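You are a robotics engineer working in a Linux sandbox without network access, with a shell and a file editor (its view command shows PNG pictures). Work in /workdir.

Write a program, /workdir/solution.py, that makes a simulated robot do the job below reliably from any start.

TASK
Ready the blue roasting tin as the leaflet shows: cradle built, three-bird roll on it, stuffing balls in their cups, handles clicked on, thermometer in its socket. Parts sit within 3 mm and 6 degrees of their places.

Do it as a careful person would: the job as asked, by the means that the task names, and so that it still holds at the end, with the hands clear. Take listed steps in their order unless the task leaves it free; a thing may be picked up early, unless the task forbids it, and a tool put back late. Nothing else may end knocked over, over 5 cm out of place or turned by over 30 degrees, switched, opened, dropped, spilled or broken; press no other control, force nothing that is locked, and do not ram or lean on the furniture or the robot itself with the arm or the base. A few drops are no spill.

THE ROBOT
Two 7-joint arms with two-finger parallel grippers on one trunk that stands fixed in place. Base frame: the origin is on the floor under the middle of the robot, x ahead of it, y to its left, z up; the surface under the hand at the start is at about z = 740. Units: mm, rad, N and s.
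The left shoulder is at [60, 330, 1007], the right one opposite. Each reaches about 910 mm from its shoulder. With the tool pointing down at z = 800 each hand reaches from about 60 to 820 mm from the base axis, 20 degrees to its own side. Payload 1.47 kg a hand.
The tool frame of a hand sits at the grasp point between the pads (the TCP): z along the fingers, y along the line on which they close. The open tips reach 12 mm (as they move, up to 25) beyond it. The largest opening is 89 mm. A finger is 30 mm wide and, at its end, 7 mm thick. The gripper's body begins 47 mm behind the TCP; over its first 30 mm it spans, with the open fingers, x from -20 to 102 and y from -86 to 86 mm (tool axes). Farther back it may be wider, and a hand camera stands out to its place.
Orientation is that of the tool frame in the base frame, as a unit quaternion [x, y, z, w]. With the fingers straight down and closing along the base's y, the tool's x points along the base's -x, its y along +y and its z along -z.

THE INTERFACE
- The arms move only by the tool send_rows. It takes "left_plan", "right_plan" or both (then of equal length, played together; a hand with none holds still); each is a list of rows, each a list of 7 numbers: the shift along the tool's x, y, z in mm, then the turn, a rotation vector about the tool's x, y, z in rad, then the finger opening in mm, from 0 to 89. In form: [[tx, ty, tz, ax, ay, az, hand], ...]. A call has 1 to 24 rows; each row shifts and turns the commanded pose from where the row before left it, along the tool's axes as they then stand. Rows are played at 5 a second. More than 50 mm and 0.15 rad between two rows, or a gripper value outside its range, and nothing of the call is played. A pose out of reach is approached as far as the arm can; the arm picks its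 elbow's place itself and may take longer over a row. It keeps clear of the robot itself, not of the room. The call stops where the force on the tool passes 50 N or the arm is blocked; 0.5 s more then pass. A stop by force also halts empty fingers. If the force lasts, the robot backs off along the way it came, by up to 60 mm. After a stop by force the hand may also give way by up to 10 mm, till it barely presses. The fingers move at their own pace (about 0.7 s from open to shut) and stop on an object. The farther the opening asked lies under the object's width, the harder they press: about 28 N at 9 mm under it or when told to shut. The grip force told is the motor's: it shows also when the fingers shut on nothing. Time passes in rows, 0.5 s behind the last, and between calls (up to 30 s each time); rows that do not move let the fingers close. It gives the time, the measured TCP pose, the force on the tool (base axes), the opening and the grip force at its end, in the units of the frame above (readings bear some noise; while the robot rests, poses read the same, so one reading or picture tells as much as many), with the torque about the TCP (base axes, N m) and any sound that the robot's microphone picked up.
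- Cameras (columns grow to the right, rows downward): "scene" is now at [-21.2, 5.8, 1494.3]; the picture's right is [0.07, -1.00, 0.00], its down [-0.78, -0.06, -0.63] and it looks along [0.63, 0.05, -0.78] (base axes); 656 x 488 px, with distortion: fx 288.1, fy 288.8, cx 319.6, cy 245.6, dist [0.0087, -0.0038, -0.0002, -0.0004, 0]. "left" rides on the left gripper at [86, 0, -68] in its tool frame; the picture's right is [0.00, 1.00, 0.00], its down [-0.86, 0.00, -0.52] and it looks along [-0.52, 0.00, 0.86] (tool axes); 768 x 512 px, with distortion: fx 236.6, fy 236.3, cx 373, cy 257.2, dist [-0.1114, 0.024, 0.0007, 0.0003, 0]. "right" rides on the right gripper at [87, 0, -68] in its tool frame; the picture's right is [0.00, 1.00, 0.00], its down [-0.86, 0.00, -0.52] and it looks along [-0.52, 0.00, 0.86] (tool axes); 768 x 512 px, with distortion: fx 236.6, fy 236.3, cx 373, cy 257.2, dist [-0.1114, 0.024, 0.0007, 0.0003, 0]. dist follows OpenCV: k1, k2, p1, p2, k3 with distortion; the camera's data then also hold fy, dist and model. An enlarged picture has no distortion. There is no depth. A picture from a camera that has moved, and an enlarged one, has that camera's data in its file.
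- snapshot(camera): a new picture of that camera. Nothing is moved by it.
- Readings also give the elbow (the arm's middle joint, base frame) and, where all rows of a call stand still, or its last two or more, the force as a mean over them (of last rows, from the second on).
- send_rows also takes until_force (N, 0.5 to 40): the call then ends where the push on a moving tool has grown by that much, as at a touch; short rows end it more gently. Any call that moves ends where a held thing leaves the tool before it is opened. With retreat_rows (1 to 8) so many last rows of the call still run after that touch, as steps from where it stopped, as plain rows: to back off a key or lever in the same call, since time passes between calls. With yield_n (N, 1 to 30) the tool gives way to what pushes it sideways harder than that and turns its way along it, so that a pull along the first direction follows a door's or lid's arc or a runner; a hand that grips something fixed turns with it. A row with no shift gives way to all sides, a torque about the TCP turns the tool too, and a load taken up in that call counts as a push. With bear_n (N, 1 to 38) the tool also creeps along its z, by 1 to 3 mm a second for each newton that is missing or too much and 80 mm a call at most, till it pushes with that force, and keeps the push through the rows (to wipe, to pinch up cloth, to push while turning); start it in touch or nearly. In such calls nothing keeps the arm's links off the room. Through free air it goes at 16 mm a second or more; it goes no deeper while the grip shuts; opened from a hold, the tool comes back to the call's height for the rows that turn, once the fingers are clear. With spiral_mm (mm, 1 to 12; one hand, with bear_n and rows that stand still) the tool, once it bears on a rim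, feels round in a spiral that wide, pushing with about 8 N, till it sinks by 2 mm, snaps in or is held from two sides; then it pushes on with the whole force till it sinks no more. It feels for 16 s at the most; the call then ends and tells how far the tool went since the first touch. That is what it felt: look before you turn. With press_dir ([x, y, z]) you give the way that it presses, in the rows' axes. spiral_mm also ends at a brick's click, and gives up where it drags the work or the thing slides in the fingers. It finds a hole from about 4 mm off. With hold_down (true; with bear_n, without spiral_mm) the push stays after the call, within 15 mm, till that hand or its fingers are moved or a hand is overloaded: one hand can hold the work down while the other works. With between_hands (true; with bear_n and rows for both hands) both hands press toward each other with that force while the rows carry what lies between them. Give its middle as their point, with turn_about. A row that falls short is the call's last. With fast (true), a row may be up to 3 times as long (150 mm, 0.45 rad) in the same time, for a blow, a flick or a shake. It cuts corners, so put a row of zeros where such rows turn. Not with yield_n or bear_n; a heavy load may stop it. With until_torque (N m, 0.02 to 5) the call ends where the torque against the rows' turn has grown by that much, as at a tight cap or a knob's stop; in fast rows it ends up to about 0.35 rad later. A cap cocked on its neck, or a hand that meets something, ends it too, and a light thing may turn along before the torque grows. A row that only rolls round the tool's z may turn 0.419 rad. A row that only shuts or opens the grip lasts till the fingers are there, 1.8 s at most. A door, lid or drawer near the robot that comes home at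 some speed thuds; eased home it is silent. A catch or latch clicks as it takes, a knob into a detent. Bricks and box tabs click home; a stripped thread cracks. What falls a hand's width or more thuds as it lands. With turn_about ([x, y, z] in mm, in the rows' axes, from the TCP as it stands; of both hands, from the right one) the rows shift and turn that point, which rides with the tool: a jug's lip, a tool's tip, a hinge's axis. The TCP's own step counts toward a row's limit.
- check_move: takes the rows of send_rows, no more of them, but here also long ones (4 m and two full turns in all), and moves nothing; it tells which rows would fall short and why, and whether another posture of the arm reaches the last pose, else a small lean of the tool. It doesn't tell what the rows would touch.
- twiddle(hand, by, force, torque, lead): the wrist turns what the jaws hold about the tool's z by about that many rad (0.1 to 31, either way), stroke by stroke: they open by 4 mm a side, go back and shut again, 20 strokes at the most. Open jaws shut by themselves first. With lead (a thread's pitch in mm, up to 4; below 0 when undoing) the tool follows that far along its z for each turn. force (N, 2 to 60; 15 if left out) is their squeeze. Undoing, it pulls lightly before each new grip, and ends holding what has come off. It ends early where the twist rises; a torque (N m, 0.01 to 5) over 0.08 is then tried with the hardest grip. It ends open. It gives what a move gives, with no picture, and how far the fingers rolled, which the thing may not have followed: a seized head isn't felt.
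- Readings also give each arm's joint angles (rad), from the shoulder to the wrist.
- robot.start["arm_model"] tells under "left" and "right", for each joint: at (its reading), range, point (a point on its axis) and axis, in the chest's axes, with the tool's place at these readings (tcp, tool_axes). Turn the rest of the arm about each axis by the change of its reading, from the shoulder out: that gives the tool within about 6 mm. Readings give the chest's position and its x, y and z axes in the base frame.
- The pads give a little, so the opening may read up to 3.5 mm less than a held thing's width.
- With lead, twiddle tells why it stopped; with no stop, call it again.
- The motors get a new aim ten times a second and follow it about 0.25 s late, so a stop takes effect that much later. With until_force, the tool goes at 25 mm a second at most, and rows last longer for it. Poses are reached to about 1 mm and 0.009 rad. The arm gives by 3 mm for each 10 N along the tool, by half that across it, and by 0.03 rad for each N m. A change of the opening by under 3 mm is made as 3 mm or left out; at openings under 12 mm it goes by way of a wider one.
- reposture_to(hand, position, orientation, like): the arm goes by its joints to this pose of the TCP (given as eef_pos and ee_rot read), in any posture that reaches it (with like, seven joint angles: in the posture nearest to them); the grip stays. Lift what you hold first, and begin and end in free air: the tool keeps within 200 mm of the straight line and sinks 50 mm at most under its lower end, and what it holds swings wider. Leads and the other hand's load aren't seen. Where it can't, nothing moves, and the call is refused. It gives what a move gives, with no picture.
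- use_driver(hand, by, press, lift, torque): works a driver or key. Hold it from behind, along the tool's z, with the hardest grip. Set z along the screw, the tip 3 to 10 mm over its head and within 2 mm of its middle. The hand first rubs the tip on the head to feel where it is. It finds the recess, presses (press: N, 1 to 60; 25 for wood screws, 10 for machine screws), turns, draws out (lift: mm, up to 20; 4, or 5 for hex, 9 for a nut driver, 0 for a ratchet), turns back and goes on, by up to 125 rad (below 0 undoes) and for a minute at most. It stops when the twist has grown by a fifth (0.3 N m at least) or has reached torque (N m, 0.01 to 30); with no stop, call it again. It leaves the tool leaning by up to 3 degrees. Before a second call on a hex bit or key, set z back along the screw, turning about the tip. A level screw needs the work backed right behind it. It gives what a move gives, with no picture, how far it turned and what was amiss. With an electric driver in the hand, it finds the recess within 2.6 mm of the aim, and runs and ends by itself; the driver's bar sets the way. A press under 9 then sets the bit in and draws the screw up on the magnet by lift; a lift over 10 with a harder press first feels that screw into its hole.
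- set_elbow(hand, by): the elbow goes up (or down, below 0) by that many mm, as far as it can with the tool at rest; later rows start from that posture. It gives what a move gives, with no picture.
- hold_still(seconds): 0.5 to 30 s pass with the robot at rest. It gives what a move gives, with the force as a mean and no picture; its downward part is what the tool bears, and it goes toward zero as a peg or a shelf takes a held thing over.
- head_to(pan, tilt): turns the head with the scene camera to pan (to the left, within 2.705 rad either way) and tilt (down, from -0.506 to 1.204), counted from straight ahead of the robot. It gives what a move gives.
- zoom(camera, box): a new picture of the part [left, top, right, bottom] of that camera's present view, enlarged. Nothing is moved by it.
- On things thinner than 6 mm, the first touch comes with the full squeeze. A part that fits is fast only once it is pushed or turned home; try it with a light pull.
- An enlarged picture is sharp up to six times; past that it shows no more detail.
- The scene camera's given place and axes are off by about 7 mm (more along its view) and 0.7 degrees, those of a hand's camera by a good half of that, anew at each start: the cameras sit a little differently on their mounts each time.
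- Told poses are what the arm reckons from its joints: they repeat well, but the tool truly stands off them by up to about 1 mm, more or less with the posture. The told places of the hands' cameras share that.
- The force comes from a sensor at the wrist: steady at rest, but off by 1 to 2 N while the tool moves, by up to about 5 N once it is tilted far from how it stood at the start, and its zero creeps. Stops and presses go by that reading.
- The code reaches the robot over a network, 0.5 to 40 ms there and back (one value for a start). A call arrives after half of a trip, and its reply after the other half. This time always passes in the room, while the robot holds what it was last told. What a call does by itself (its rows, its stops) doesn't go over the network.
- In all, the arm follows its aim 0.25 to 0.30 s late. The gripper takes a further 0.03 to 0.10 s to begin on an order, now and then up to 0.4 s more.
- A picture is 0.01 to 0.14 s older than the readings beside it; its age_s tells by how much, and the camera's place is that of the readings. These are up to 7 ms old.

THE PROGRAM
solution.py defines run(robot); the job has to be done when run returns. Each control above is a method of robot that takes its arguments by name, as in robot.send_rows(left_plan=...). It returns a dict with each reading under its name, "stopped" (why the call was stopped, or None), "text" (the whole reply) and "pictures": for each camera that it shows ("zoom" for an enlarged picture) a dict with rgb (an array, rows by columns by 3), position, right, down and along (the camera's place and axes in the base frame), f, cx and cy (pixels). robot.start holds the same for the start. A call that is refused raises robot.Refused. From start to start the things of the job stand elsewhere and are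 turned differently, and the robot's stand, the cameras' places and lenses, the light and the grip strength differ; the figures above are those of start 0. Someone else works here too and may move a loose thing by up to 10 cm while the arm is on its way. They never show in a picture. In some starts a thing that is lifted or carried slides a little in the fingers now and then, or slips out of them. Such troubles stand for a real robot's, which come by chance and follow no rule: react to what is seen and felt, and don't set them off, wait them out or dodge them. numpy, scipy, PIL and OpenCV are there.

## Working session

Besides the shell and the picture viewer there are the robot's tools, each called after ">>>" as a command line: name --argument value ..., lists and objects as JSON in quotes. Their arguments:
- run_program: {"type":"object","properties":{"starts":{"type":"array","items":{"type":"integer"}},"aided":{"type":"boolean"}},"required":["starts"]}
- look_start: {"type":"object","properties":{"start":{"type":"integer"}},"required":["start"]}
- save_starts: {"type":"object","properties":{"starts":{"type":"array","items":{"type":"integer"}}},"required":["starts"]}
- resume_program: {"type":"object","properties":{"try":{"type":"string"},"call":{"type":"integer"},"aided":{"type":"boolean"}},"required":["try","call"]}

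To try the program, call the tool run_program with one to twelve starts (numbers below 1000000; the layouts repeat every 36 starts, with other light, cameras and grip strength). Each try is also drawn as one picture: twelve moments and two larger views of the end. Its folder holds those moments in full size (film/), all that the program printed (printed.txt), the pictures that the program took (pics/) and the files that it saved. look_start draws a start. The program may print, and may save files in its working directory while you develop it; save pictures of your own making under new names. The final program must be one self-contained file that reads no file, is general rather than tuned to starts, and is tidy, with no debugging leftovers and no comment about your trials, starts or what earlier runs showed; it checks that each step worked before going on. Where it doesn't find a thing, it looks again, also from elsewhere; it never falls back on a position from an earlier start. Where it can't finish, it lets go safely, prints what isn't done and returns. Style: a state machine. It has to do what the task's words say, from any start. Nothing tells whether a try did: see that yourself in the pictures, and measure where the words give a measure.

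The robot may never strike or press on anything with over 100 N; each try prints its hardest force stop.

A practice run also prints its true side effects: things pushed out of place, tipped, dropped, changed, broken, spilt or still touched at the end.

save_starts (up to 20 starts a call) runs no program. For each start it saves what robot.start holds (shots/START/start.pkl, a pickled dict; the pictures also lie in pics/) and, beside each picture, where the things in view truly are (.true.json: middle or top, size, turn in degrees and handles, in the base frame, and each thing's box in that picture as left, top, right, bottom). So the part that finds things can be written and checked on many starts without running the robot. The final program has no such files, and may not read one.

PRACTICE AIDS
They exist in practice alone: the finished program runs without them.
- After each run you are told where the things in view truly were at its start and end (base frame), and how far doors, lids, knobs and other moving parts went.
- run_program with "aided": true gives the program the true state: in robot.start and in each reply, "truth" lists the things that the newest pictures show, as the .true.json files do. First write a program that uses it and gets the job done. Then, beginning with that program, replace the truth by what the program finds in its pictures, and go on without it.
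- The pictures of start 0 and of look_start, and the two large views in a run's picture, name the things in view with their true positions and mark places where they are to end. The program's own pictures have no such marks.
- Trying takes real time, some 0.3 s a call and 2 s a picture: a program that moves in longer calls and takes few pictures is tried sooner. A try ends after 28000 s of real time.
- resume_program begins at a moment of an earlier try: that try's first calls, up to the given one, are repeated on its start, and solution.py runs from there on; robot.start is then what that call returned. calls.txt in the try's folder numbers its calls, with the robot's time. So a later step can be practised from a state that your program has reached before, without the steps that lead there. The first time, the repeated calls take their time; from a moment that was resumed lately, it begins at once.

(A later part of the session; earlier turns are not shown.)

```bash
cd /workdir; cat src/80_job.py
```

```text
# ---------------------------------------------------------------- the job

PATIENCE, TOLERANCE = 8, 1.9
PATIENCE = 5  #dev
ROUND_THE_TIN = [(0, 0), (-240, 130), (-240, -130), (0, 280), (0, -280), (170, 130), (170, -130), (-240, 360), (-240, -360)]
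PROBES = [(0.0, 0.0)] + [radius * turn(Z, angle)[:2, 0] for radius, step in ((1.6, 60), (3.1, 36))
                         for angle in range(0, 360, step)]


class State(Enum):
    START = auto()
    CALIBRATE = auto()
    SURVEY = auto()
    SEARCH = auto()
    CHOOSE = auto()
    AIM = auto()
    DRAG = auto()
    GRASP = auto()
    LIFT = auto()
    CARRY = auto()
    SEAT = auto()
    RELEASE = auto()
    CHECK = auto()
    INSPECT = auto()
    RECOVER = auto()
    FINISH = auto()
    DONE = auto()


def round_about(thing, margin):
    """Points that frame a thing in a picture."""
    skin = thing.kind.shape.skin
    return carry(thing.pose, list(itertools.product(*zip(skin.min(0) - margin, skin.max(0) + margin))))


def squared_up(T):
    """The pose (tool frame) of a part, once the pads have centred it and pressed its sides flat against them."""
    normal = T[:3, np.abs(T[1, :3]).argmax()]
    out = twist([0, 0, 0, *np.degrees(np.cross(normal * np.sign(normal[1]), Y))]) @ T
    out[:3, 3] = T[:3, 3]
    return out


class Job:
    """The state machine. Each state is a method that returns the next state; a Setback leads to RECOVER.

    setbacks, and shifts of parts on the table, are counted since the last part went in. seen is the held part's pose as the hand's camera last had it.
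    leads are spots at which a missing part may be."""

    def __init__(self, robot):
        self.robot = robot
        self.hands = [Hand(robot, "left"), Hand(robot, "right")]
        self.scene = Camera(robot, "scene")
        self.world = World(tuple(self.hands))
        self.move = self.seen = self.trouble = None
        self.calibrated, self.inspections, self.leads, self.setbacks, self.shifts = False, [], [], 0, 0

    def run(self, state=State.START):
        while state is not State.DONE:
            log("==", state.name); checkpoint(self, state)  #dev
            try:
                state = getattr(self, state.name.lower())()
            except Exception as setback:
                if not isinstance(setback, Setback): import traceback; traceback.print_exc()  #dev
                log("SETBACK", setback); print("setback in", state.name, setback)  #dev
                self.trouble, state = setback, State.FINISH if state is State.RECOVER else State.RECOVER

    # ------------------------------------------------------------ moving and looking

    @property
    def hand(self):
        return self.hands[0]

    def use(self, hand):
        """Makes this the working hand, with the other one out of the way."""
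        if hand is not self.hand:
            self.park()
            self.world.move_tin(self.world.tin.pose @ inverse(self.hand.bias) @ hand.bias)
            self.hands.reverse()

    def swing(self, goal):
        if not self.hand.swing_to(goal):
            raise Setback("the arm was stopped on its way")

    def park(self):
        if not self.hand.parked:
            self.travel(self.hand.gate)
            self.swing(self.hand.rest)
            self.hand.parked = True

    def travel(self, goal):
        """Takes the working hand to goal on a clear path, and brings an elbow that has drifted back up."""
        hand, held, clutter = self.hand, self.world.held, self.world.clutter()
        if hand.parked:
            hand.parked = False
            self.swing(hand.gate)
        legs = plan_path(hand, goal, clutter, carry(held.pose, held.kind.shape.skin[::2]) if held else None)
        if legs is None:
            raise Setback("there is no clear way for the arm")
        if not hand.follow(legs, 160 if held else 220):
            raise Setback("the arm was stopped on its way")
        drift = np.linalg.norm(hand.elbow - posture(hand.side, goal)[1])
        if drift > np.clip(clutter.round_arm(hand.side, goal) - 20, 25, 70):
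            hand.swing_to(goal)

    def overview(self):
        self.park()
        pose, pictures = camera_pose(self.scene.lens), []
        for xs, ys in itertools.product(((150, 530), (530, 930)), ((-520, -140), (-140, 240), (240, 640))):
            pictures.append(self.scene.picture(pose, list(itertools.product(xs, ys, (TABLE, TABLE + 40)))))
        return Overview(from_above(pictures, (120, -560), (1000, 700)))

    def beside(self, hover, step):
        """A free pose about step (tool axes) from hover, on either side; hover itself if there is none."""
        hand, clutter = self.hand, self.world.clutter()
        poses = (raised(hover, up) @ shift(*np.multiply(step, share)) for up in (0, 20) for share in (1, -1, 0.6, -0.6))
        return next((T for T in poses if strain(hand.side, T) < 9 and clutter.round(hand.side, T, hand.opening) > 12),
                    hover)

    def look(self, points, *poses):
        pictures = []
        for T in poses:
            if T is not self.hand.aim:
                self.travel(T)
            pictures.append(self.hand.picture(points))
        return pictures

    def find_tin_in(self, picture, span):
        T = self.world.fit([picture], self.world.tin, span)
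        if T is None:
            raise Setback("the tin isn't where it was")
        return T

    def sight_tin(self, pictures):
        """Blends these pictures into what is known of the tin's pose (if it has moved, they alone count).

        The cameras' poses are then shifted to match, so that the pictures measure against the tin."""
        world = self.world
        T = world.fit(pictures, world.tin, [6, 6, 1, 0.2, 0.2, 2])
        if T is None or support(pictures, TIN.shape, T) < 0.45:
            raise Setback("the tin isn't where it was")
        change = untwist(inverse(world.tin.pose) @ T)
        world.sightings = 1 if np.linalg.norm(change[:2]) > 4 or abs(change[5]) > 1.2 else world.sightings + 1
        world.move_tin(world.tin.pose @ twist(change * max(1 / world.sightings, 0.4)))
        for picture in pictures:
            picture.pose = world.tin.pose @ inverse(T) @ picture.pose

    # ------------------------------------------------------------ states: getting to know the table

    def start(self):
        for hand in self.hands:
            hand.parked = hand.parked or hand.swing_to(hand.rest)
        view = self.overview()
        self.world.find_room(view)
        self.world.find_tin(view)
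        return State.CALIBRATE

    def calibrate(self):
        """Corrects the mounts of all cameras by their views of the tin."""
        world, tin, reckoned = self.world, self.world.tin, {}
        for hand in world.hands:
            self.use(hand)
            hand.opening, views = 89.0, []
            for distance, twist_by in ((280, 0), (240, 75), (240, -75)):
                T = viewpoint(hand, world.clutter(), tin.pose[:3, 3], distance, twist_by)
                if T is not None:
                    picture, = self.look(np.r_[round_about(tin, 25), carry(T, FINGERS.points)], T)
                    slide = 18 if views else 48
                    views.append((picture, self.find_tin_in(picture, [slide, slide, 16, 0.7, 0.7, 3])))
                    world.move_tin(views[-1][1])
            if not views:
                raise Setback("the tin is out of reach")
            fingers = finger_views([picture for picture, _ in views])
            hand.camera.mount, off, tip = calibrate(
                (TIN.shape, [20, 20, 0, 0.2, 0.2, 3], [(picture, tin.pose, T) for picture, T in views]),
                (FINGERS, [0.3, 0.3, 0.3, 0, 0, 0], fingers))
            proofs = [support([picture], TIN.shape, tin.pose @ off) for picture, _ in views]
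            proofs.append(np.mean([support([picture], FINGERS, tool @ tip) for picture, tool, _ in fingers]))
            log("mount", hand.name, untwist(hand.camera.mount), pv(tin.pose @ off), "tip", tip[:3, 3], np.round(proofs, 2))  #dev
            if min(proofs) < 0.45 or np.linalg.norm(tip[:3, 3]) > 5:
                raise Setback("the views of the tin and of the fingers don't agree")
            world.move_tin(tin.pose @ off)
            hand.move_tip(tip)
            reckoned[hand] = tin.pose
        for hand in world.hands:
            hand.bias = inverse(tin.pose) @ reckoned[hand]
        self.park()
        picture = self.scene.picture(camera_pose(self.scene.lens), round_about(tin, 50))
        seen = self.find_tin_in(picture, [48, 48, 0, 0, 0, 3])
        self.scene.mount, _ = calibrate((TIN.shape, [0.3, 0.3, 0.3, 0.05, 0.05, 0.1], [(picture, tin.pose, seen)]))
        log("mount scene", untwist(self.scene.mount))  #dev
        self.calibrated, world.sightings = True, 1
        return State.SURVEY

    def survey(self):
        world, view = self.world, self.overview()
        world.find_room(view)
        world.find_tin(view)
        world.forget_absent(view)
        self.leads = world.find_parts(view)
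        if self.setbacks:
            self.leads += list(world.tin.pose[:2, 3] + ROUND_THE_TIN)
        return State.CARRY if world.held else State.CHOOSE

    def search(self):
        """Looks at the next lead with a hand's camera from several sides, for all that is missing or has shifted."""
        world, point = self.world, np.r_[self.leads.pop(0)[:2], TABLE]
        for hand in sorted(self.hands, key=lambda hand: np.linalg.norm(point - shoulder(hand.side)) - 150 * (hand is self.hand)):
            poses = [viewpoint(hand, world.clutter(), point, 290, twist_by) for twist_by in (65, 0, -65)]
            poses = [T for T in poses if T is not None]
            if len(poses) > 1:
                self.use(hand)
                hand.opening = 89.0
                pictures = self.look(point + list(itertools.product((-170, 170), (-170, 170), [0])), *poses)
                log("searching", point, [p.number for p in pictures]); _SEARCHES.append((_plain(self, {}, self.robot), point, [(p.number, p.pose, p.tool, p.fingers) for p in pictures])); pickle.dump(_SEARCHES, open("searches.pkl", "wb"))  #dev
                world.take_stock(pictures)
                for kind in PARTS:
                    world.find_strays(pictures, point, kind)
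                break
        return State.CHOOSE

    def choose(self):
        world = self.world
        if self.leads and any(map(world.missing, PARTS)):
            return State.SEARCH
        world.adopt()
        place, self.leads = world.due(), []
        stage = place and place.kind
        if stage in (HANDLE, None) and stage not in self.inspections:
            self.inspections.append(stage)
            return State.INSPECT
        if not place:
            return State.FINISH
        if world.missing(place.kind):
            raise Setback(f"a {place.kind.name} is not in sight")
        if self.shifts > PATIENCE:
            raise Setback(f"shifting the {place.kind.name} doesn't bring it within reach")
        things = [thing for thing in world.loose if thing.kind is place.kind]
        astray = [thing for thing in things if world.in_tin(thing.pose[:3, 3])]
        self.move = plan_step(world, self.hands, astray or things, place) or plan_step(world, self.hands, things, place)
        if not self.move:
            self.lose_sight_of((astray or things)[0], "can't be brought to its place")
        log("move", self.move.hand.name, place.kind.name, pv(self.move.pick), "->", pv(self.move.put), self.move.place is not None)  #dev
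        return State.AIM

    # ------------------------------------------------------------ states: taking a part

    def lose_sight_of(self, thing, why="isn't where it was"):
        self.world.loose.remove(thing)
        self.world.doubts.append(thing)
        self.leads.append(thing.pose[:3, 3])
        raise Setback(f"the {thing.kind.name} {why}")

    def aim(self):
        world, thing, hover = self.world, self.move.thing, backed(self.move.pick)
        self.use(self.move.hand)
        self.hand.opening = self.move.opening
        pictures = self.look(round_about(thing, 22), self.beside(hover, thing.kind.sidestep), hover)
        T = world.fit(pictures, thing, level_span(thing.pose, 10, 6, 3, 1), level_span(thing.pose, 6, 4, 6, 8))
        if T is None:
            self.lose_sight_of(thing)
        thing.pose = T
        self.move = plan_step(world, [self.hand], [thing], world.due())
        if not self.move:
            return State.CHOOSE
        return State.GRASP if self.move.grip else State.DRAG

    def approach(self):
        """Brings the open fingers to the move's pick pose, with a last look at the part on the way."""
        hand, move, thing = self.hand, self.move, self.move.thing
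        hand.opening = move.opening
        if max(apart(hand.aim, backed(move.pick))) > 8:
            self.travel(backed(move.pick))
        hand.go(backed(move.pick, 32))
        T = self.world.fit([hand.picture(round_about(thing, 15))], thing, level_span(thing.pose, 8, 5))
        if T is None or apart(T, thing.pose)[0] > 4:
            hand.go(backed(move.pick))
            self.lose_sight_of(thing)
        if hand.feel(move.pick, 15, 4) and hand.pose[2, 3] > move.pick[2, 3] + 1.5:
            hand.go(backed(move.pick))
            hand.failures.append(move.pick)
            raise Setback("the fingers met something on their way down")

    def drag(self):
        hand, move = self.hand, self.move
        self.approach()
        hand.feel(move.put, 25, 8)
        hand.go(backed(hand.aim))
        self.world.loose.remove(move.thing)
        self.shifts += 1
        return State.SURVEY

    def grasp(self):
        world, hand, move, kind = self.world, self.hand, self.move, self.move.thing.kind
        self.approach()
        if move.grip.sink and not hand.stopped:
            hand.feel(backed(move.pick, -move.grip.sink), 3, 1.5)
        (hand.pinch if kind in (BALL, ROLL) else hand.open_to)(move.grip.width - kind.bite)
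        if not self.gripping():
            hand.open_to(move.opening)
            hand.go(backed(move.pick))
            hand.failures.append(move.pick)
            raise Setback(f"the fingers missed the {kind.name}")
        world.loose.remove(move.thing)
        world.held = held = Thing(kind, inverse(hand.pose) @ move.pick @ inverse(move.grip.pose))
        log("held", untwist(held.pose @ move.grip.pose))  #dev
        held.pose[1, 3] = inverse(move.grip.pose)[1, 3]
        if kind in (FRAME, HANDLE):
            held.pose = squared_up(held.pose)
        if kind is not BALL:
            self.seen = self.fit_held(self.picture_held(), held.pose, (2.5, 1.5, 2.5), (0.7, 1.5, 0.7))
        return State.LIFT

    def gripping(self):
        return 2.5 < self.hand.gap < self.move.grip.width + 3 and self.hand.squeeze > 1

    def picture_held(self):
        held = self.world.held
        return self.hand.picture(round_about(Thing(held.kind, self.hand.pose @ held.pose), 10))

    def fit_held(self, picture, pose, slides, turns):
        """The held part's pose in the tool frame as the picture has it, within slides and turns (tool axes) of pose."""
        kind, axes = self.world.held.kind, np.abs(pose[:3, :3].T).round(1)
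        T = self.world.fit([picture], Thing(kind.squashed or kind, picture.tool @ pose), np.r_[axes @ slides, axes @ turns])
        if T is not None: log("  in hand", untwist(inverse(picture.tool) @ T @ self.move.grip.pose))  #dev
        return pose if T is None else inverse(picture.tool) @ T

    def has_slid(self):
        """Whether the held part has moved in the fingers since it was last seen; if so, its pose is corrected."""
        held = self.world.held
        if not self.gripping():
            raise Setback(f"the {held.kind.name} has slipped out of the fingers")
        if held.kind is BALL:
            return False
        picture, shape = self.picture_held(), (held.kind.squashed or held.kind).shape
        poses = [self.seen, self.fit_held(picture, self.seen, (5, 0, 5), (0, 5, 0)),
                 self.fit_held(picture, self.seen, (15, 0, 15), (0, 25, 0))]
        proofs = [support([picture], shape, picture.tool @ pose) for pose in poses]
        log("  slid?", np.round(proofs, 2))  #dev
        now = poses[np.argmax(proofs - np.array([0, 0.08, 0.13]))]
        if now is self.seen:
            return False
        log("SLID", untwist(now @ inverse(self.seen))); print("slid", held.kind.name, untwist(now @ inverse(self.seen)).round(1))  #dev
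        held.pose, self.seen = now @ inverse(self.seen) @ held.pose, now
        return True

    def lift(self):
        hand = self.hand
        if not hand.go(raised(hand.aim, 50), 60):
            raise Setback(f"the {self.world.held.kind.name} didn't come up")
        self.has_slid()
        return State.CARRY

    # ------------------------------------------------------------ states: putting it in its place

    def goal_aside(self):
        """Where to lay the held part down on the table, or None."""
        world, move, held = self.world, self.move, self.world.held
        planned = move.put @ inverse(move.grip.pose)
        for spots in ([planned] * move.shifts, rest_spots(world, Thing(held.kind, planned))):
            goals = [T @ twin for T in spots for twin in held.kind.twins]
            goal = plan_put(world, self.hand, move.grip.width, goals) if goals else None
            if goal is not None:
                return goal
        return None

    def carry(self):
        world, hand, move, held = self.world, self.hand, self.move, self.world.held
        seat = None if move.grip.rough else plan_put(world, hand, move.grip.width, seats(world, world.due()))
        afresh = held.kind is not FRAME and self.setbacks % 3 == 2
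        aside = self.goal_aside() if seat is None or afresh else None
        goal, move.place = (seat, world.due()) if aside is None else (aside, None)
        if goal is None:
            raise Setback(f"there is nowhere to put the {held.kind.name}")
        self.travel(raised(goal @ inverse(held.pose), 50))
        if move.place:
            on_tin = inverse(world.tin.pose) @ goal
            self.sight_tin([hand.picture(round_about(world.tin, 10))])
            goal = world.tin.pose @ on_tin
            if held.kind is HANDLE:
                goal = self.over_pegs(goal)
        if self.has_slid():
            return State.CARRY
        move.put = goal @ inverse(held.pose)
        return State.SEAT

    def over_pegs(self, goal):
        """A handle's goal, set over the pegs of its frame as they stand: a frame can lean in its slot."""
        world, hover = self.world, self.hand.aim
        frame = min((part for part in world.placed if part.kind is FRAME), key=lambda part: apart(part.pose, goal)[0])
        pictures = self.look(round_about(frame, 8), self.beside(hover, (0, 45, 0)), self.beside(hover, (0, -45, 0)))
        self.travel(hover)
        T = world.fit(pictures, frame, [2, 2, 2, 0.3, 3, 0.6])
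        if T is None:
            raise Setback("a frame isn't in its slot")
        return flat(*carry(T, (0, 0, 87)) - 4.3 * Z, yaw_of(goal) + wrap(yaw_of(T) - yaw_of(frame.pose)))

    def seat(self):
        hand, move, kind = self.hand, self.move, self.world.held.kind
        entry = move.place.entry if move.place else 3
        if move.place and kind is FRAME:
            self.tip_in()
        elif move.place and kind in (HANDLE, THERMOMETER):
            self.enter(raised(move.put, entry + 3), 9)
        elif move.place and kind is BALL:
            if self.enter(raised(move.put, 24), 19):
                hand.feel(raised(move.put, 5), 3, 2)
        else:
            hand.settle(raised(move.put, entry + 4))
        hand.feel(raised(hand.aim, move.put[2, 3] - hand.aim[2, 3] - 2.5), *{BALL: (3, 2), ROLL: (3, 3)}.get(kind, (5, 5)))
        height = hand.pose[2, 3] - move.put[2, 3]
        log("seat height", height, "error", hand.pose[:2, 3] - move.put[:2, 3])  #dev
        if not self.gripping():
            raise Setback(f"the {kind.name} has slipped out of the fingers")
        if move.place and height > (4 if kind is FRAME else 7):
            hand.failures.append(move.put)
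            raise Setback(f"the {kind.name} doesn't go down into its place")
        if move.place and kind is HANDLE and not (hand.snapped or hand.press(32) or self.is_fast()):
            raise Setback("the handle doesn't click on")
        if move.place and kind is THERMOMETER:
            deeper = (raised(move.put, -depth) for depth in (18, 12, 6))
            hand.feel(next((T for T in deeper if self.world.clutter().round_hand(T, hand.gap + 6) > 1.5), hand.aim), 8, 4)
        return State.RELEASE

    def enter(self, above, depth):
        """Lowers the held part from above by depth; where it is stopped, tries again to the side. True if it had to."""
        hand = self.hand
        for probe in PROBES:
            hand.settle(shift(*probe) @ above)
            if not hand.feel(raised(hand.aim, -depth), 3, 5):
                log("entered at", probe)  #dev
                return any(probe)
            hand.go(raised(hand.aim, above[2, 3] - hand.aim[2, 3]), 30)
            if not self.gripping():
                break
        hand.failures.append(self.move.put)
        raise Setback(f"the {self.world.held.kind.name} doesn't find its way in")

    def tip_in(self):
        """Enters a frame in its slot: one corner first, along to the slot's end, and then the other corner."""
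        hand, held = self.hand, self.world.held
        frame = self.move.put @ held.pose
        end = -np.sign(frame[:3, 1] @ (frame[:3, 3] - shoulder(hand.side)))

        def tool(inset, height, tilt):
            corner = shift(0, end * 57.8)
            return frame @ corner @ shift(0, -end * inset, height) @ turn(X, -end * tilt) @ inverse(held.pose @ corner)

        self.enter(tool(2.5, 23, 3.5), 8.5)
        correction = shift(*(hand.aim[:3, 3] - tool(2.5, 14.5, 3.5)[:3, 3]))
        hand.feel(correction @ tool(-1.5, 14.5, 3.5), 3, 2.5)
        correction = shift(*(hand.aim[:3, 3] - tool(0, 14.5, 3.5)[:3, 3]))
        hand.feel(correction @ tool(0, 14.5, 0), 6, 6)
        log("tipped in", correction[:3, 3], hand.pose[2, 3] - self.move.put[2, 3])  #dev

    def is_fast(self):
        """Tries the held part with a light pull."""
        hand, aim = self.hand, self.hand.aim
        fast = hand.feel(raised(aim, 6), 3, 2.5)
        hand.feel(aim, 5, 10)
        return fast

    def release(self):
        world, hand, move = self.world, self.hand, self.move
        move.thing.pose, world.held = hand.pose @ world.held.pose, None
        hand.open_to(move.grip.width + move.thing.kind.slack)
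        hand.go(backed(hand.aim, 25), 40)
        hand.go(backed(hand.aim, 45))
        if not move.place:
            world.loose.append(move.thing)
            self.shifts += 1
            self.setbacks += self.setbacks % 3 == 2
            return State.CHOOSE
        move.place.part = move.thing
        world.move_tin(world.tin.pose)
        return State.CHECK

    def check(self):
        hover, place = self.hand.aim, self.move.place
        pictures = self.look(round_about(self.world.tin, 10), hover, self.beside(hover, place.kind.sidestep))
        self.sight_tin(pictures)
        if not self.world.verify(pictures, place, TOLERANCE + 0.2 * self.setbacks):
            self.leads.append(self.world.tin.pose[:3, 3])
            raise Setback(f"the {place.kind.name} doesn't sit right")
        self.setbacks = self.shifts = 0
        return State.CHOOSE

    def inspect(self):
        """Another look at the food, which only lies in its places and could have been shifted by later steps."""
        world, hand = self.world, self.hand
        poses = (viewpoint(hand, world.clutter(), carry(world.tin.pose, (x, 0, 20)), 250) for x in (-50, 50))
        pictures = self.look(round_about(world.tin, 10), *(T for T in poses if T is not None))
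        if pictures:
            self.sight_tin(pictures)
            world.verify_shown(pictures, (ROLL, BALL))
            self.leads.append(world.tin.pose[:3, 3])
        return State.CHOOSE

    # ------------------------------------------------------------ states: trouble, and the end

    def recover(self):
        world, hand = self.world, self.hand
        self.setbacks += 1
        if world.held and not self.gripping():
            print("LOST", world.held.kind.name, hand.pose[:3, 3].round(), _CALLS[0]); log("LOST", world.held.kind.name)  #dev
            world.held, self.leads = None, [hand.pose[:3, 3]]
        if not hand.parked and hand.aim[2, 3] < TABLE + 150:
            hand.feel(within_reach(hand.side, raised(hand.aim, 40)), 25, 15)
        if self.setbacks > PATIENCE:
            return State.FINISH
        if not self.calibrated:
            return State.START
        return State.CHOOSE if self.leads and not world.held else State.SURVEY

    def finish(self):
        world, hand = self.world, self.hand
        if world.held:
            with suppress(Exception):
                goal = self.goal_aside()
                self.travel(tool_pose((*free_spots(world)[0], 900), 0) if goal is None
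                            else raised(goal @ inverse(world.held.pose), 30))
            with suppress(Exception):
                if not hand.parked:
                    hand.feel(raised(hand.aim, TABLE - carry(hand.aim, world.held.skin)[:, 2].min()), 15, 4)
                    hand.open_to(self.move.opening)
                    hand.go(backed(hand.aim))
                    world.held = None
        with suppress(Exception):
            self.park()
        undone = Counter(place.kind.name for place in world.places if not place.part)
        if undone:
            print(f"Stopped because {self.trouble}. Not in place:", ", ".join(f"{n} x {name}" for name, n in undone.items()))
        return State.DONE


def run(robot):
    Job(robot).run()
```

```bash
cd /workdir; cat src/10_geom.py src/15_dev.py src/20_shape.py src/25_parts.py
```

```text
import copy
import functools
import itertools
from collections import Counter
from contextlib import suppress
from dataclasses import dataclass
from enum import Enum, auto

import cv2
import numpy as np
from scipy.optimize import least_squares
from scipy.spatial import cKDTree
from scipy.spatial.transform import Rotation

# ---------------------------------------------------------------- rigid poses (4 x 4, mm)

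X, Y, Z = np.eye(3)


def unit(v):
    v = np.asarray(v, float)
    return v / np.maximum(np.linalg.norm(v, axis=-1, keepdims=True), 1e-9)


def shift(x=0.0, y=0.0, z=0.0):
    T = np.eye(4)
    T[:3, 3] = x, y, z
    return T


def turn(axis, degrees):
    return twist([0, 0, 0, *(unit(axis) * degrees)])


def twist(v):
    """The pose with shift v[:3] and rotation vector v[3:] (degrees)."""
    T = shift(*v[:3])
    T[:3, :3] = cv2.Rodrigues(np.radians(np.asarray(v[3:], float)))[0]
    return T


def untwist(T):
    return np.r_[T[:3, 3], Rotation.from_matrix(T[:3, :3]).as_rotvec(degrees=True)]


def inverse(T):
    out = np.eye(4)
    out[:3, :3] = T[:3, :3].T
    out[:3, 3] = -T[:3, :3].T @ T[:3, 3]
    return out


def carry(T, points):
    return np.asarray(points, float) @ T[:3, :3].T + T[:3, 3]


def flat(x, y, z, yaw):
    return shift(x, y, z) @ turn(Z, yaw)


def yaw_of(T):
    return np.degrees(np.arctan2(T[1, 0], T[0, 0]))


def wrap(degrees, period=360.0):
    return (degrees + period / 2) % period - period / 2


def apart(A, B):
    """Distance (mm) and angle (degrees) between two poses."""
    v = untwist(inverse(A) @ B)
    return np.linalg.norm(v[:3]), np.linalg.norm(v[3:])


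def axes_pose(origin, x, z):
    z = unit(z)
    x = unit(x - z * (z @ x))
    T = shift(*origin)
    T[:3, :3] = np.c_[x, np.cross(z, x), z]
    return T


import pickle, time, json  #dev
_LOG = []; _FITS = []; _CALLS = [0, 0, 0]  #dev
def log(*a):  #dev
    if not _LOG: _LOG.append(open("log.txt", "w") if "OFFLINE" not in globals() else None); np.set_printoptions(precision=2, suppress=True, linewidth=200)  #dev
    print(*[round(float(v), 2) if isinstance(v, (float, np.floating)) else v for v in a], file=_LOG[0], flush=True)  #dev
def log_reply(h, r):  #dev
    _CALLS[0] += hasattr(h, 'aim')  #dev
    extra = [l for l in r["text"].split("\n") if not l.startswith(("left_", "right_", "t:", "chest", "head pan", "left joints al", "right joints al", "stopped in"))]  #dev
    e = untwist(inverse(h.aim) @ h.pose) if hasattr(h, "aim") else 0  #dev
    log("   ", h.name[0], "t", r["t"], h.pose[:3, 3], "e", e, "F", h.force, "M", h.torque, "gap", h.gap, h.squeeze, "q", "[" + " ".join("%.3f" % a for a in h.joints) + "]", (r["stopped"] or "")[:(300 if "left the" in (r["stopped"] or "") else 90)], " | ".join(extra)[:300])  #dev
def pv(T):  #dev
    return "(%.1f %.1f %.1f yaw %.1f z %.3f %.3f %.3f)" % (*T[:3, 3], yaw_of(T), *T[:3, 2])  #dev
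STOP = [99]  #dev
def _plain(o, memo, robot):  #dev
    if id(o) in memo: return ("ref", memo[id(o)])  #dev
    if o is robot: return ("robot",)  #dev
    if type(o).__name__ == "Wrapped": return ("robot",)  #dev
    if isinstance(o, Kind): return ("kind", o.name if o.name != "rack" else [k for k, r in RACKS.items() if r.kind is o][0].name + " rack")  #dev
    if isinstance(o, (Clutter, Picture, Exception)): return ("v", None)  #dev
    if isinstance(o, np.ndarray) and o.dtype == np.uint8: return ("rgb", o.shape)  #dev
    if isinstance(o, (list, tuple)): return (type(o).__name__, [_plain(x, memo, robot) for x in o])  #dev
    if isinstance(o, dict): return ("dict", [(_plain(k, memo, robot), _plain(x, memo, robot)) for k, x in o.items()])  #dev
    if type(o).__name__ in globals() and hasattr(o, "__dict__") and not isinstance(o, Enum):  #dev
        memo[id(o)] = n = len(memo); return ("obj", type(o).__name__, n, {k: _plain(x, memo, robot) for k, x in o.__dict__.items() if k != "cached"})  #dev
    return ("v", o) if not isinstance(o, Enum) else ("state", o.name)  #dev
def _revive(p, memo, robot):  #dev
    t = p[0]  #dev
    if t == "ref": return memo[p[1]]  #dev
    if t == "robot": return robot  #dev
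    if t == "state": return State[p[1]]  #dev
    if t == "kind": return {**{k.name: k for k in globals().values() if isinstance(k, Kind)}, **{k.name + " rack": r.kind for k, r in RACKS.items()}}[p[1]]  #dev
    if t == "rgb": return np.zeros(p[1], np.uint8)  #dev
    if t in ("list", "tuple"): return {"list": list, "tuple": tuple}[t](_revive(x, memo, robot) for x in p[1])  #dev
    if t == "dict": return {_revive(k, memo, robot): _revive(x, memo, robot) for k, x in p[1]}  #dev
    if t == "obj":  #dev
        memo[p[2]] = o = object.__new__(globals()[p[1]])  #dev
        if p[1] == "World": o.cached = (None, None)  #dev
        for k, x in p[3].items(): setattr(o, k, _revive(x, memo, robot))  #dev
        return o  #dev
    return p[1]  #dev
_STATES = []; _SEARCHES = []  #dev
def checkpoint(job, state):  #dev
    if "OFFLINE" in globals(): return  #dev
    if state.name in ("CHOOSE", "SEAT", "RECOVER", "CARRY", "FINISH", "RELEASE", "INSPECT", "DONE"):  #dev
        log("checkpoint", len(_STATES), "call", _CALLS[0] + _CALLS[2]); _STATES.append((state.name, _CALLS[0] + _CALLS[2], _plain(job, {}, job.robot)))  #dev
        pickle.dump(_STATES[-1], open("state%03d.pkl" % (len(_STATES) - 1), "wb")); pickle.dump(_FITS, open("fits.pkl", "wb"))  #dev
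        if state.name == "CHOOSE" and len(job.world.placed) >= STOP[0]: Job.choose = lambda s: State.FINISH  #dev
# ---------------------------------------------------------------- shapes

class Shape:
    """A part in its own frame: points on its edges, the convex solids that can hide them, and points on its skin."""

    PLANES = 14

    def __init__(self, spacing=3.0, mesh=5.0):
        self.spacing, self.mesh = spacing, mesh
        self.skin = np.zeros((0, 3))
        self.points = np.zeros((0, 3))
        self.tangents = np.zeros((0, 3))
        self.rounds = np.zeros((0, 7))
        self.solids = np.zeros((0, self.PLANES, 4))

    def _steps(self, length):
        n = max(1, int(round(length / self.spacing + 0.013)))
        return (np.arange(n)[:, None] + 0.5) / n

    def line(self, corners, T=np.eye(4), closed=False):
        corners = carry(T, corners)
        ends = np.roll(corners, -1, axis=0)
        for a, b in list(zip(corners, ends))[:None if closed else -1]:
            points = a + self._steps(np.linalg.norm(b - a)) * (b - a)
            self.points = np.r_[self.points, points]
            self.tangents = np.r_[self.tangents, np.tile(unit(b - a), (len(points), 1))]
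        return self

    def circle(self, radius, z, T=np.eye(4), first=0.0, sweep=360.0):
        a = np.radians(first + sweep * self._steps(max(np.radians(sweep) * radius, sweep / 36 * self.spacing)))
        self.points = np.r_[self.points, carry(T, np.c_[radius * np.cos(a), radius * np.sin(a), a * 0 + z])]
        self.tangents = np.r_[self.tangents, np.c_[-np.sin(a), np.cos(a), a * 0] @ T[:3, :3].T]
        return self

    def prism(self, outline, z0, z1, T=np.eye(4)):
        """A solid over a convex, anticlockwise outline."""
        outline = np.asarray(outline, float)
        self._cover(outline, z0, z1, T)
        side = unit(np.roll(outline, -1, axis=0) - outline)
        normals = np.r_[np.c_[side[:, 1], -side[:, 0], side[:, 0] * 0], [Z, -Z]]
        offsets = np.r_[(normals[:-2, :2] * outline).sum(1), z1, -z0]
        normals = normals @ T[:3, :3].T
        planes = np.c_[normals, offsets + normals @ T[:3, 3]]
        self.solids = np.r_[self.solids, planes[np.arange(self.PLANES) % len(planes)][None]]
        return self

    def _cover(self, outline, z0, z1, T):
        def spread(a, b):
            return np.linspace(a, b, int(np.linalg.norm(np.subtract(b, a)) / self.mesh) + 2)

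        rim = np.concatenate([spread(a, b)[:-1] for a, b in zip(outline, np.roll(outline, -1, axis=0))])
        grid = np.stack(np.meshgrid(*map(spread, outline.min(0), outline.max(0))), -1)[1:-1, 1:-1].reshape(-1, 2)
        inner = grid[[cv2.pointPolygonTest(outline.astype(np.float32), tuple(p), False) > 0 for p in grid]]
        layers = [(rim, z) for z in spread(z0, z1)] + [(inner, z0), (inner, z1)]
        self.skin = np.concatenate([self.skin] + [carry(T, np.c_[xy, np.full(len(xy), z)]) for xy, z in layers])

    def box(self, low, high, T=np.eye(4), edges=False):
        (x0, y0, z0), (x1, y1, z1) = np.minimum(low, high), np.maximum(low, high)
        outline = [(x0, y0), (x1, y0), (x1, y1), (x0, y1)]
        if edges:
            self.extrusion(outline, z0, z1, T)
        return self.prism(outline, z0, z1, T)

    def extrusion(self, outline, z0, z1, T=np.eye(4)):
        for z in (z0, z1):
            self.line([(x, y, z) for x, y in outline], T, closed=True)
        for x, y in outline:
            self.line([(x, y, z0), (x, y, z1)], T)
        return self

    def cylinder(self, radius, z0, z1, T=np.eye(4), rims=(0, 1)):
        for k in rims:
            self.circle(radius, (z0, z1)[k], T)
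        middles = carry(T, np.array([0, 0, z0]) + self._steps(z1 - z0) * [0, 0, z1 - z0])
        self.rounds = np.r_[self.rounds, np.c_[middles, np.tile([*T[:3, 2], radius], (len(middles), 1))]]
        a = np.radians(np.arange(12) * 30)
        return self.prism(np.c_[np.cos(a), np.sin(a)] * radius, z0, z1, T)

    def solids_at(self, T):
        normals = self.solids[..., :3] @ T[:3, :3].T
        return np.concatenate([normals, (self.solids[..., 3] + normals @ T[:3, 3])[..., None]], -1)

    def add(self, other, T=np.eye(4)):
        self.skin = np.r_[self.skin, carry(T, other.skin)]
        self.points = np.r_[self.points, carry(T, other.points)]
        self.tangents = np.r_[self.tangents, other.tangents @ T[:3, :3].T]
        r = other.rounds
        self.rounds = np.r_[self.rounds, np.c_[carry(T, r[:, :3]), r[:, 3:6] @ T[:3, :3].T, r[:, 6]]]
        self.solids = np.r_[self.solids, other.solids_at(T)]
        return self

    def edges(self, eye):
        """Edge points and tangents, with the outlines of the round parts as seen from eye."""
        middles, axes, radii = self.rounds[:, :3], self.rounds[:, 3:6], self.rounds[:, 6:]
        sight = eye - middles
        sight -= axes * (sight * axes).sum(1, keepdims=True)
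        sine = np.minimum(radii / np.maximum(np.linalg.norm(sight, axis=1, keepdims=True), 1e-6), 1)
        near = middles + radii * sine * unit(sight)
        side = radii * np.sqrt(1 - sine ** 2) * np.cross(axes, unit(sight))
        return np.r_[self.points, near + side, near - side], np.r_[self.tangents, axes, axes]


class Sphere(Shape):
    def __init__(self, radius):
        super().__init__()
        self.radius = radius
        for z in (0.3, 0.65, 0.95):
            self.cylinder(radius * np.sqrt(1.05 - z * z), -z * radius, z * radius, rims=())
        self.skin = unit(self.skin) * radius

    def edges(self, eye):
        sine = self.radius / np.linalg.norm(eye)
        rim = Shape(2.0).circle(self.radius * np.sqrt(1 - sine ** 2), self.radius * sine,
                                axes_pose((0, 0, 0), np.cross(eye, (0.1, 1, 0)), eye))
        return rim.points, rim.tangents


def hidden(points, eye, solids, margin=-0.2):
    """Which points lie behind (or in) one of the solids, grown by margin."""
    out = np.zeros(len(points), bool)
    for planes in solids:
        room = planes[:, 3] + margin - points @ planes[:, :3].T
        rate = (eye - points) @ planes[:, :3].T
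        t = room / np.where(np.abs(rate) < 1e-9, 1e-9, rate)
        out |= np.where(rate < -1e-9, t, 0).max(1).clip(0) < np.where(rate >= -1e-9, t, 1).min(1).clip(None, 1)
    return out


# ---------------------------------------------------------------- the kit, measured in mm

TABLE = 740.0
ALONG_X = axes_pose((0, 0, 0), Y, X)
HALF_TURNS = [np.eye(4), turn(Z, 180)]
CUPS = [(x, y) for x in (-99, -33, 33, 99) for y in (-85.7, 85.7)]
NOTCHES = [(0, 25.4), (21, 35.9), (-21, 35.9), (41.8, 42.0), (-41.8, 42.0)]
SLOT_X, SOCKET_X, TIN_FLOOR = 95.0, 129.3, 4.0


def tin_shape():
    """Origin on the table under the middle, x toward the thermometer's socket."""
    s = Shape(3.0)
    for radius, (k, (x, y)) in itertools.product((15, 12), enumerate([(135, 95), (95, 135)] * 2)):
        corner = turn(Z, 90 * k) @ shift(x, y)
        s.circle(radius, 28.85, corner, 0, 90).line([(radius, 0, 28.85), (radius, -2 * y, 28.85)], corner)
    for k in (1, -1):
        s.box((-147, k * 107, 0), (147, k * 110, 28.6)).box((k * 147, -107, 0), (k * 150, 107, 28.6))
    for x, y in CUPS:
        s.circle(17.55, 9, shift(x, y)).circle(14.6, 9, shift(x, y))
    s.skin = np.r_[s.skin, s.points]
    for x, k in itertools.product((SLOT_X, -SLOT_X), (1, -1)):
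        at = shift(x) @ np.diag([1.0, k, 1.0, 1.0])
        s.line([(-3.35, 58.25, 22.8), (3.35, 58.25, 22.8)], at)
        for j in (1, -1):
            s.box((x + j * 3.35, k * 29.85, 3), (x + j * 7.75, k * 62.5, 19.8))
            s.box((x + j * 5.4, k * 29.85, 3), (x + j * 7.75, k * 62.5, 22.8))
            s.line([(j * 5.4, 58.25, 22.8), (j * 5.4, 29.85, 22.8), (j * 7.75, 29.85, 22.8), (j * 7.75, 62.5, 22.8),
                    (0, 62.5, 22.8)], at)
            s.line([(j * 3.35, 58.25, 19.8), (j * 3.35, 29.85, 19.8)], at)
    s.cylinder(9.6, 3, 34.2, shift(SOCKET_X), rims=())
    return s.circle(8.5, 36, shift(SOCKET_X)).circle(4.3, 34.2, shift(SOCKET_X))


def frame_shape():
    """Origin in the middle of the lower edge, x across the plate."""
    s = Shape(2.0)
    half = [(57.8, 0), (57.8, 75.2), (47.85, 75.2), (46.05, 38.7), (37.5, 38.7), (37.5, 44.1), (34.75, 48.3),
            (28.15, 48.3), (25.4, 44.1), (25.4, 32.6), (16.6, 32.6), (16.6, 38.05), (13.85, 42.25), (7.2, 42.25),
            (4.45, 38.05), (4.45, 22.1)]
    s.extrusion(half + [(-y, z) for y, z in half[::-1]], -3, 3, ALONG_X).box((-3, -57.8, 0), (3, 57.8, 22.1))
    for k in (1, -1):
        for y0, y1, z in ((4.45, 57.8, 32.6), (25.4, 57.8, 38.7), (4.45, 16.6, 38.05), (25.4, 37.5, 44.1),
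                          (7.2, 13.85, 42.25), (28.15, 34.75, 48.3), (47.85, 57.8, 75.2)):
            s.box((-3, k * y0, 22), (3, k * y1, z))
        s.cylinder(3, 75.2, 86, shift(0, k * 53), rims=(1,)).circle(2, 87, shift(0, k * 53))
    return s


def rod_shape():
    s = Shape(3.0).cylinder(3.25, -101, 101, ALONG_X, rims=())
    s.spacing = 1.0
    return s.cylinder(5.9, 101.6, 107.4, ALONG_X).cylinder(5.9, -107.4, -101.6, ALONG_X)


def handle_shape():
    s = Shape(3.0).box((-66, -9, -7.5), (66, 9, 7.5), edges=True)
    s.spacing = 1.0
    for x, z in itertools.product((53, -53), (7.5, -7.5)):
        s.circle(3.3, z, shift(x))
    return s


def thermometer_shape():
    """Origin in the middle of the head, the stem along -z."""
    return Shape(2.0).cylinder(19.5, -5.7, 5.7).circle(17.7, 6.7).cylinder(4, -63, -5.7, rims=(0,))


def stand_shape():
    return Shape(2.0).cylinder(28, 0, 5).cylinder(11, 5, 33).circle(4.4, 32)


def roll_shape():
    s = Shape(3.0).cylinder(28.9, -66, 66, ALONG_X, rims=()).cylinder(25.5, -73, 73, ALONG_X, rims=())
    s.rounds, s.solids[0, :, 3] = s.rounds[s.rounds[:, 6] > 28], s.solids[0, :, 3] - 1
    for x, side in itertools.product((-54.8, -27.4, 0, 27.4, 54.8), (0.9, -0.9)):
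        s.circle(28.8, x + side, ALONG_X)
    return s.cylinder(23.8, -77.5, -73, ALONG_X, rims=(0,)).cylinder(23.8, 73, 77.5, ALONG_X, rims=(1,))


def squashed_roll_shape():
    s, section = Shape(3.0), np.diag([1, 0.85, 1.0, 1]) @ ALONG_X
    for x, radius in ((-77.5, 22.3), (-55, 28.3), (-27.5, 28.3), (0, 28.3), (27.5, 28.3), (55, 28.3), (77.5, 22.3)):
        s.circle(radius, x, section)
    a = np.radians(np.arange(12) * 30)
    return s.prism(np.c_[24 * np.cos(a), 28 * np.sin(a)], -70, 70, ALONG_X)


def tray_shape():
    s = Shape(4.0)
    for k in (1, -1):
        s.line([(-100, k * 119, 11), (100, k * 119, 11)]).line([(k * 119, -100, 11), (k * 119, 100, 11)])
    s.skin = np.r_[s.points, s.points * [0.96, 0.96, 0.8]]
    return s


def rack_shape(half, rail, height):
    """A plate with two rails along y."""
    s = Shape(4.0).box((-half[0], -half[1], 0), (*half, 7.5), edges=True)
    for k in (1, -1):
        s.box((k * rail[0], -half[1], 7), (k * rail[1], half[1], height))
    return s


def leaflet_shape():
    """Origin in the middle of the lower edge; the board leans back toward +x."""
    board = Shape(5.0, 12.0).box((0, -210, 0), (1, 210, 305), turn(Y, 17.5), edges=True)
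    return board.line([(0, -200, 9), (0, 200, 9)], turn(Y, 17.5))


def fingers_shape():
    """The edges of the fully open fingers that the hand's own camera sees, in the tool frame."""
    s = Shape(1.0)
    for ends, k in itertools.product((((15, 46.7, 10.3), (15, 50.6, 10.3)), ((12, 44.7, 10.8), (-12, 44.7, 10.8)),
                                      ((15, 52, 11), (15, 52, -1)), ((15, 44.3, 8), (15, 44.3, -24)),
                                      ((9, 57.35, 0), (9, 57.55, -22))), (1, -1)):
        s.line(np.multiply(ends, (1, k, 1)))
    return s


def room_shape():
    """Origin on the table's near left corner; its skin is the side wall with the window sill, and the back wall."""
    s = Shape(6.0).line([(0, -900, 0), (0, 0, 0), (807, 0, 0), (807, -200, 0)])
    s.skin = (Shape(mesh=16.0).prism([(-400, 0), (807, 0), (807, 0.1)], 0, 640).box((-400, -68, 225), (365, 0, 255))
              .prism([(807, 0), (807, -1000), (807.1, 0)], 0, 400)).skin
    return s
```

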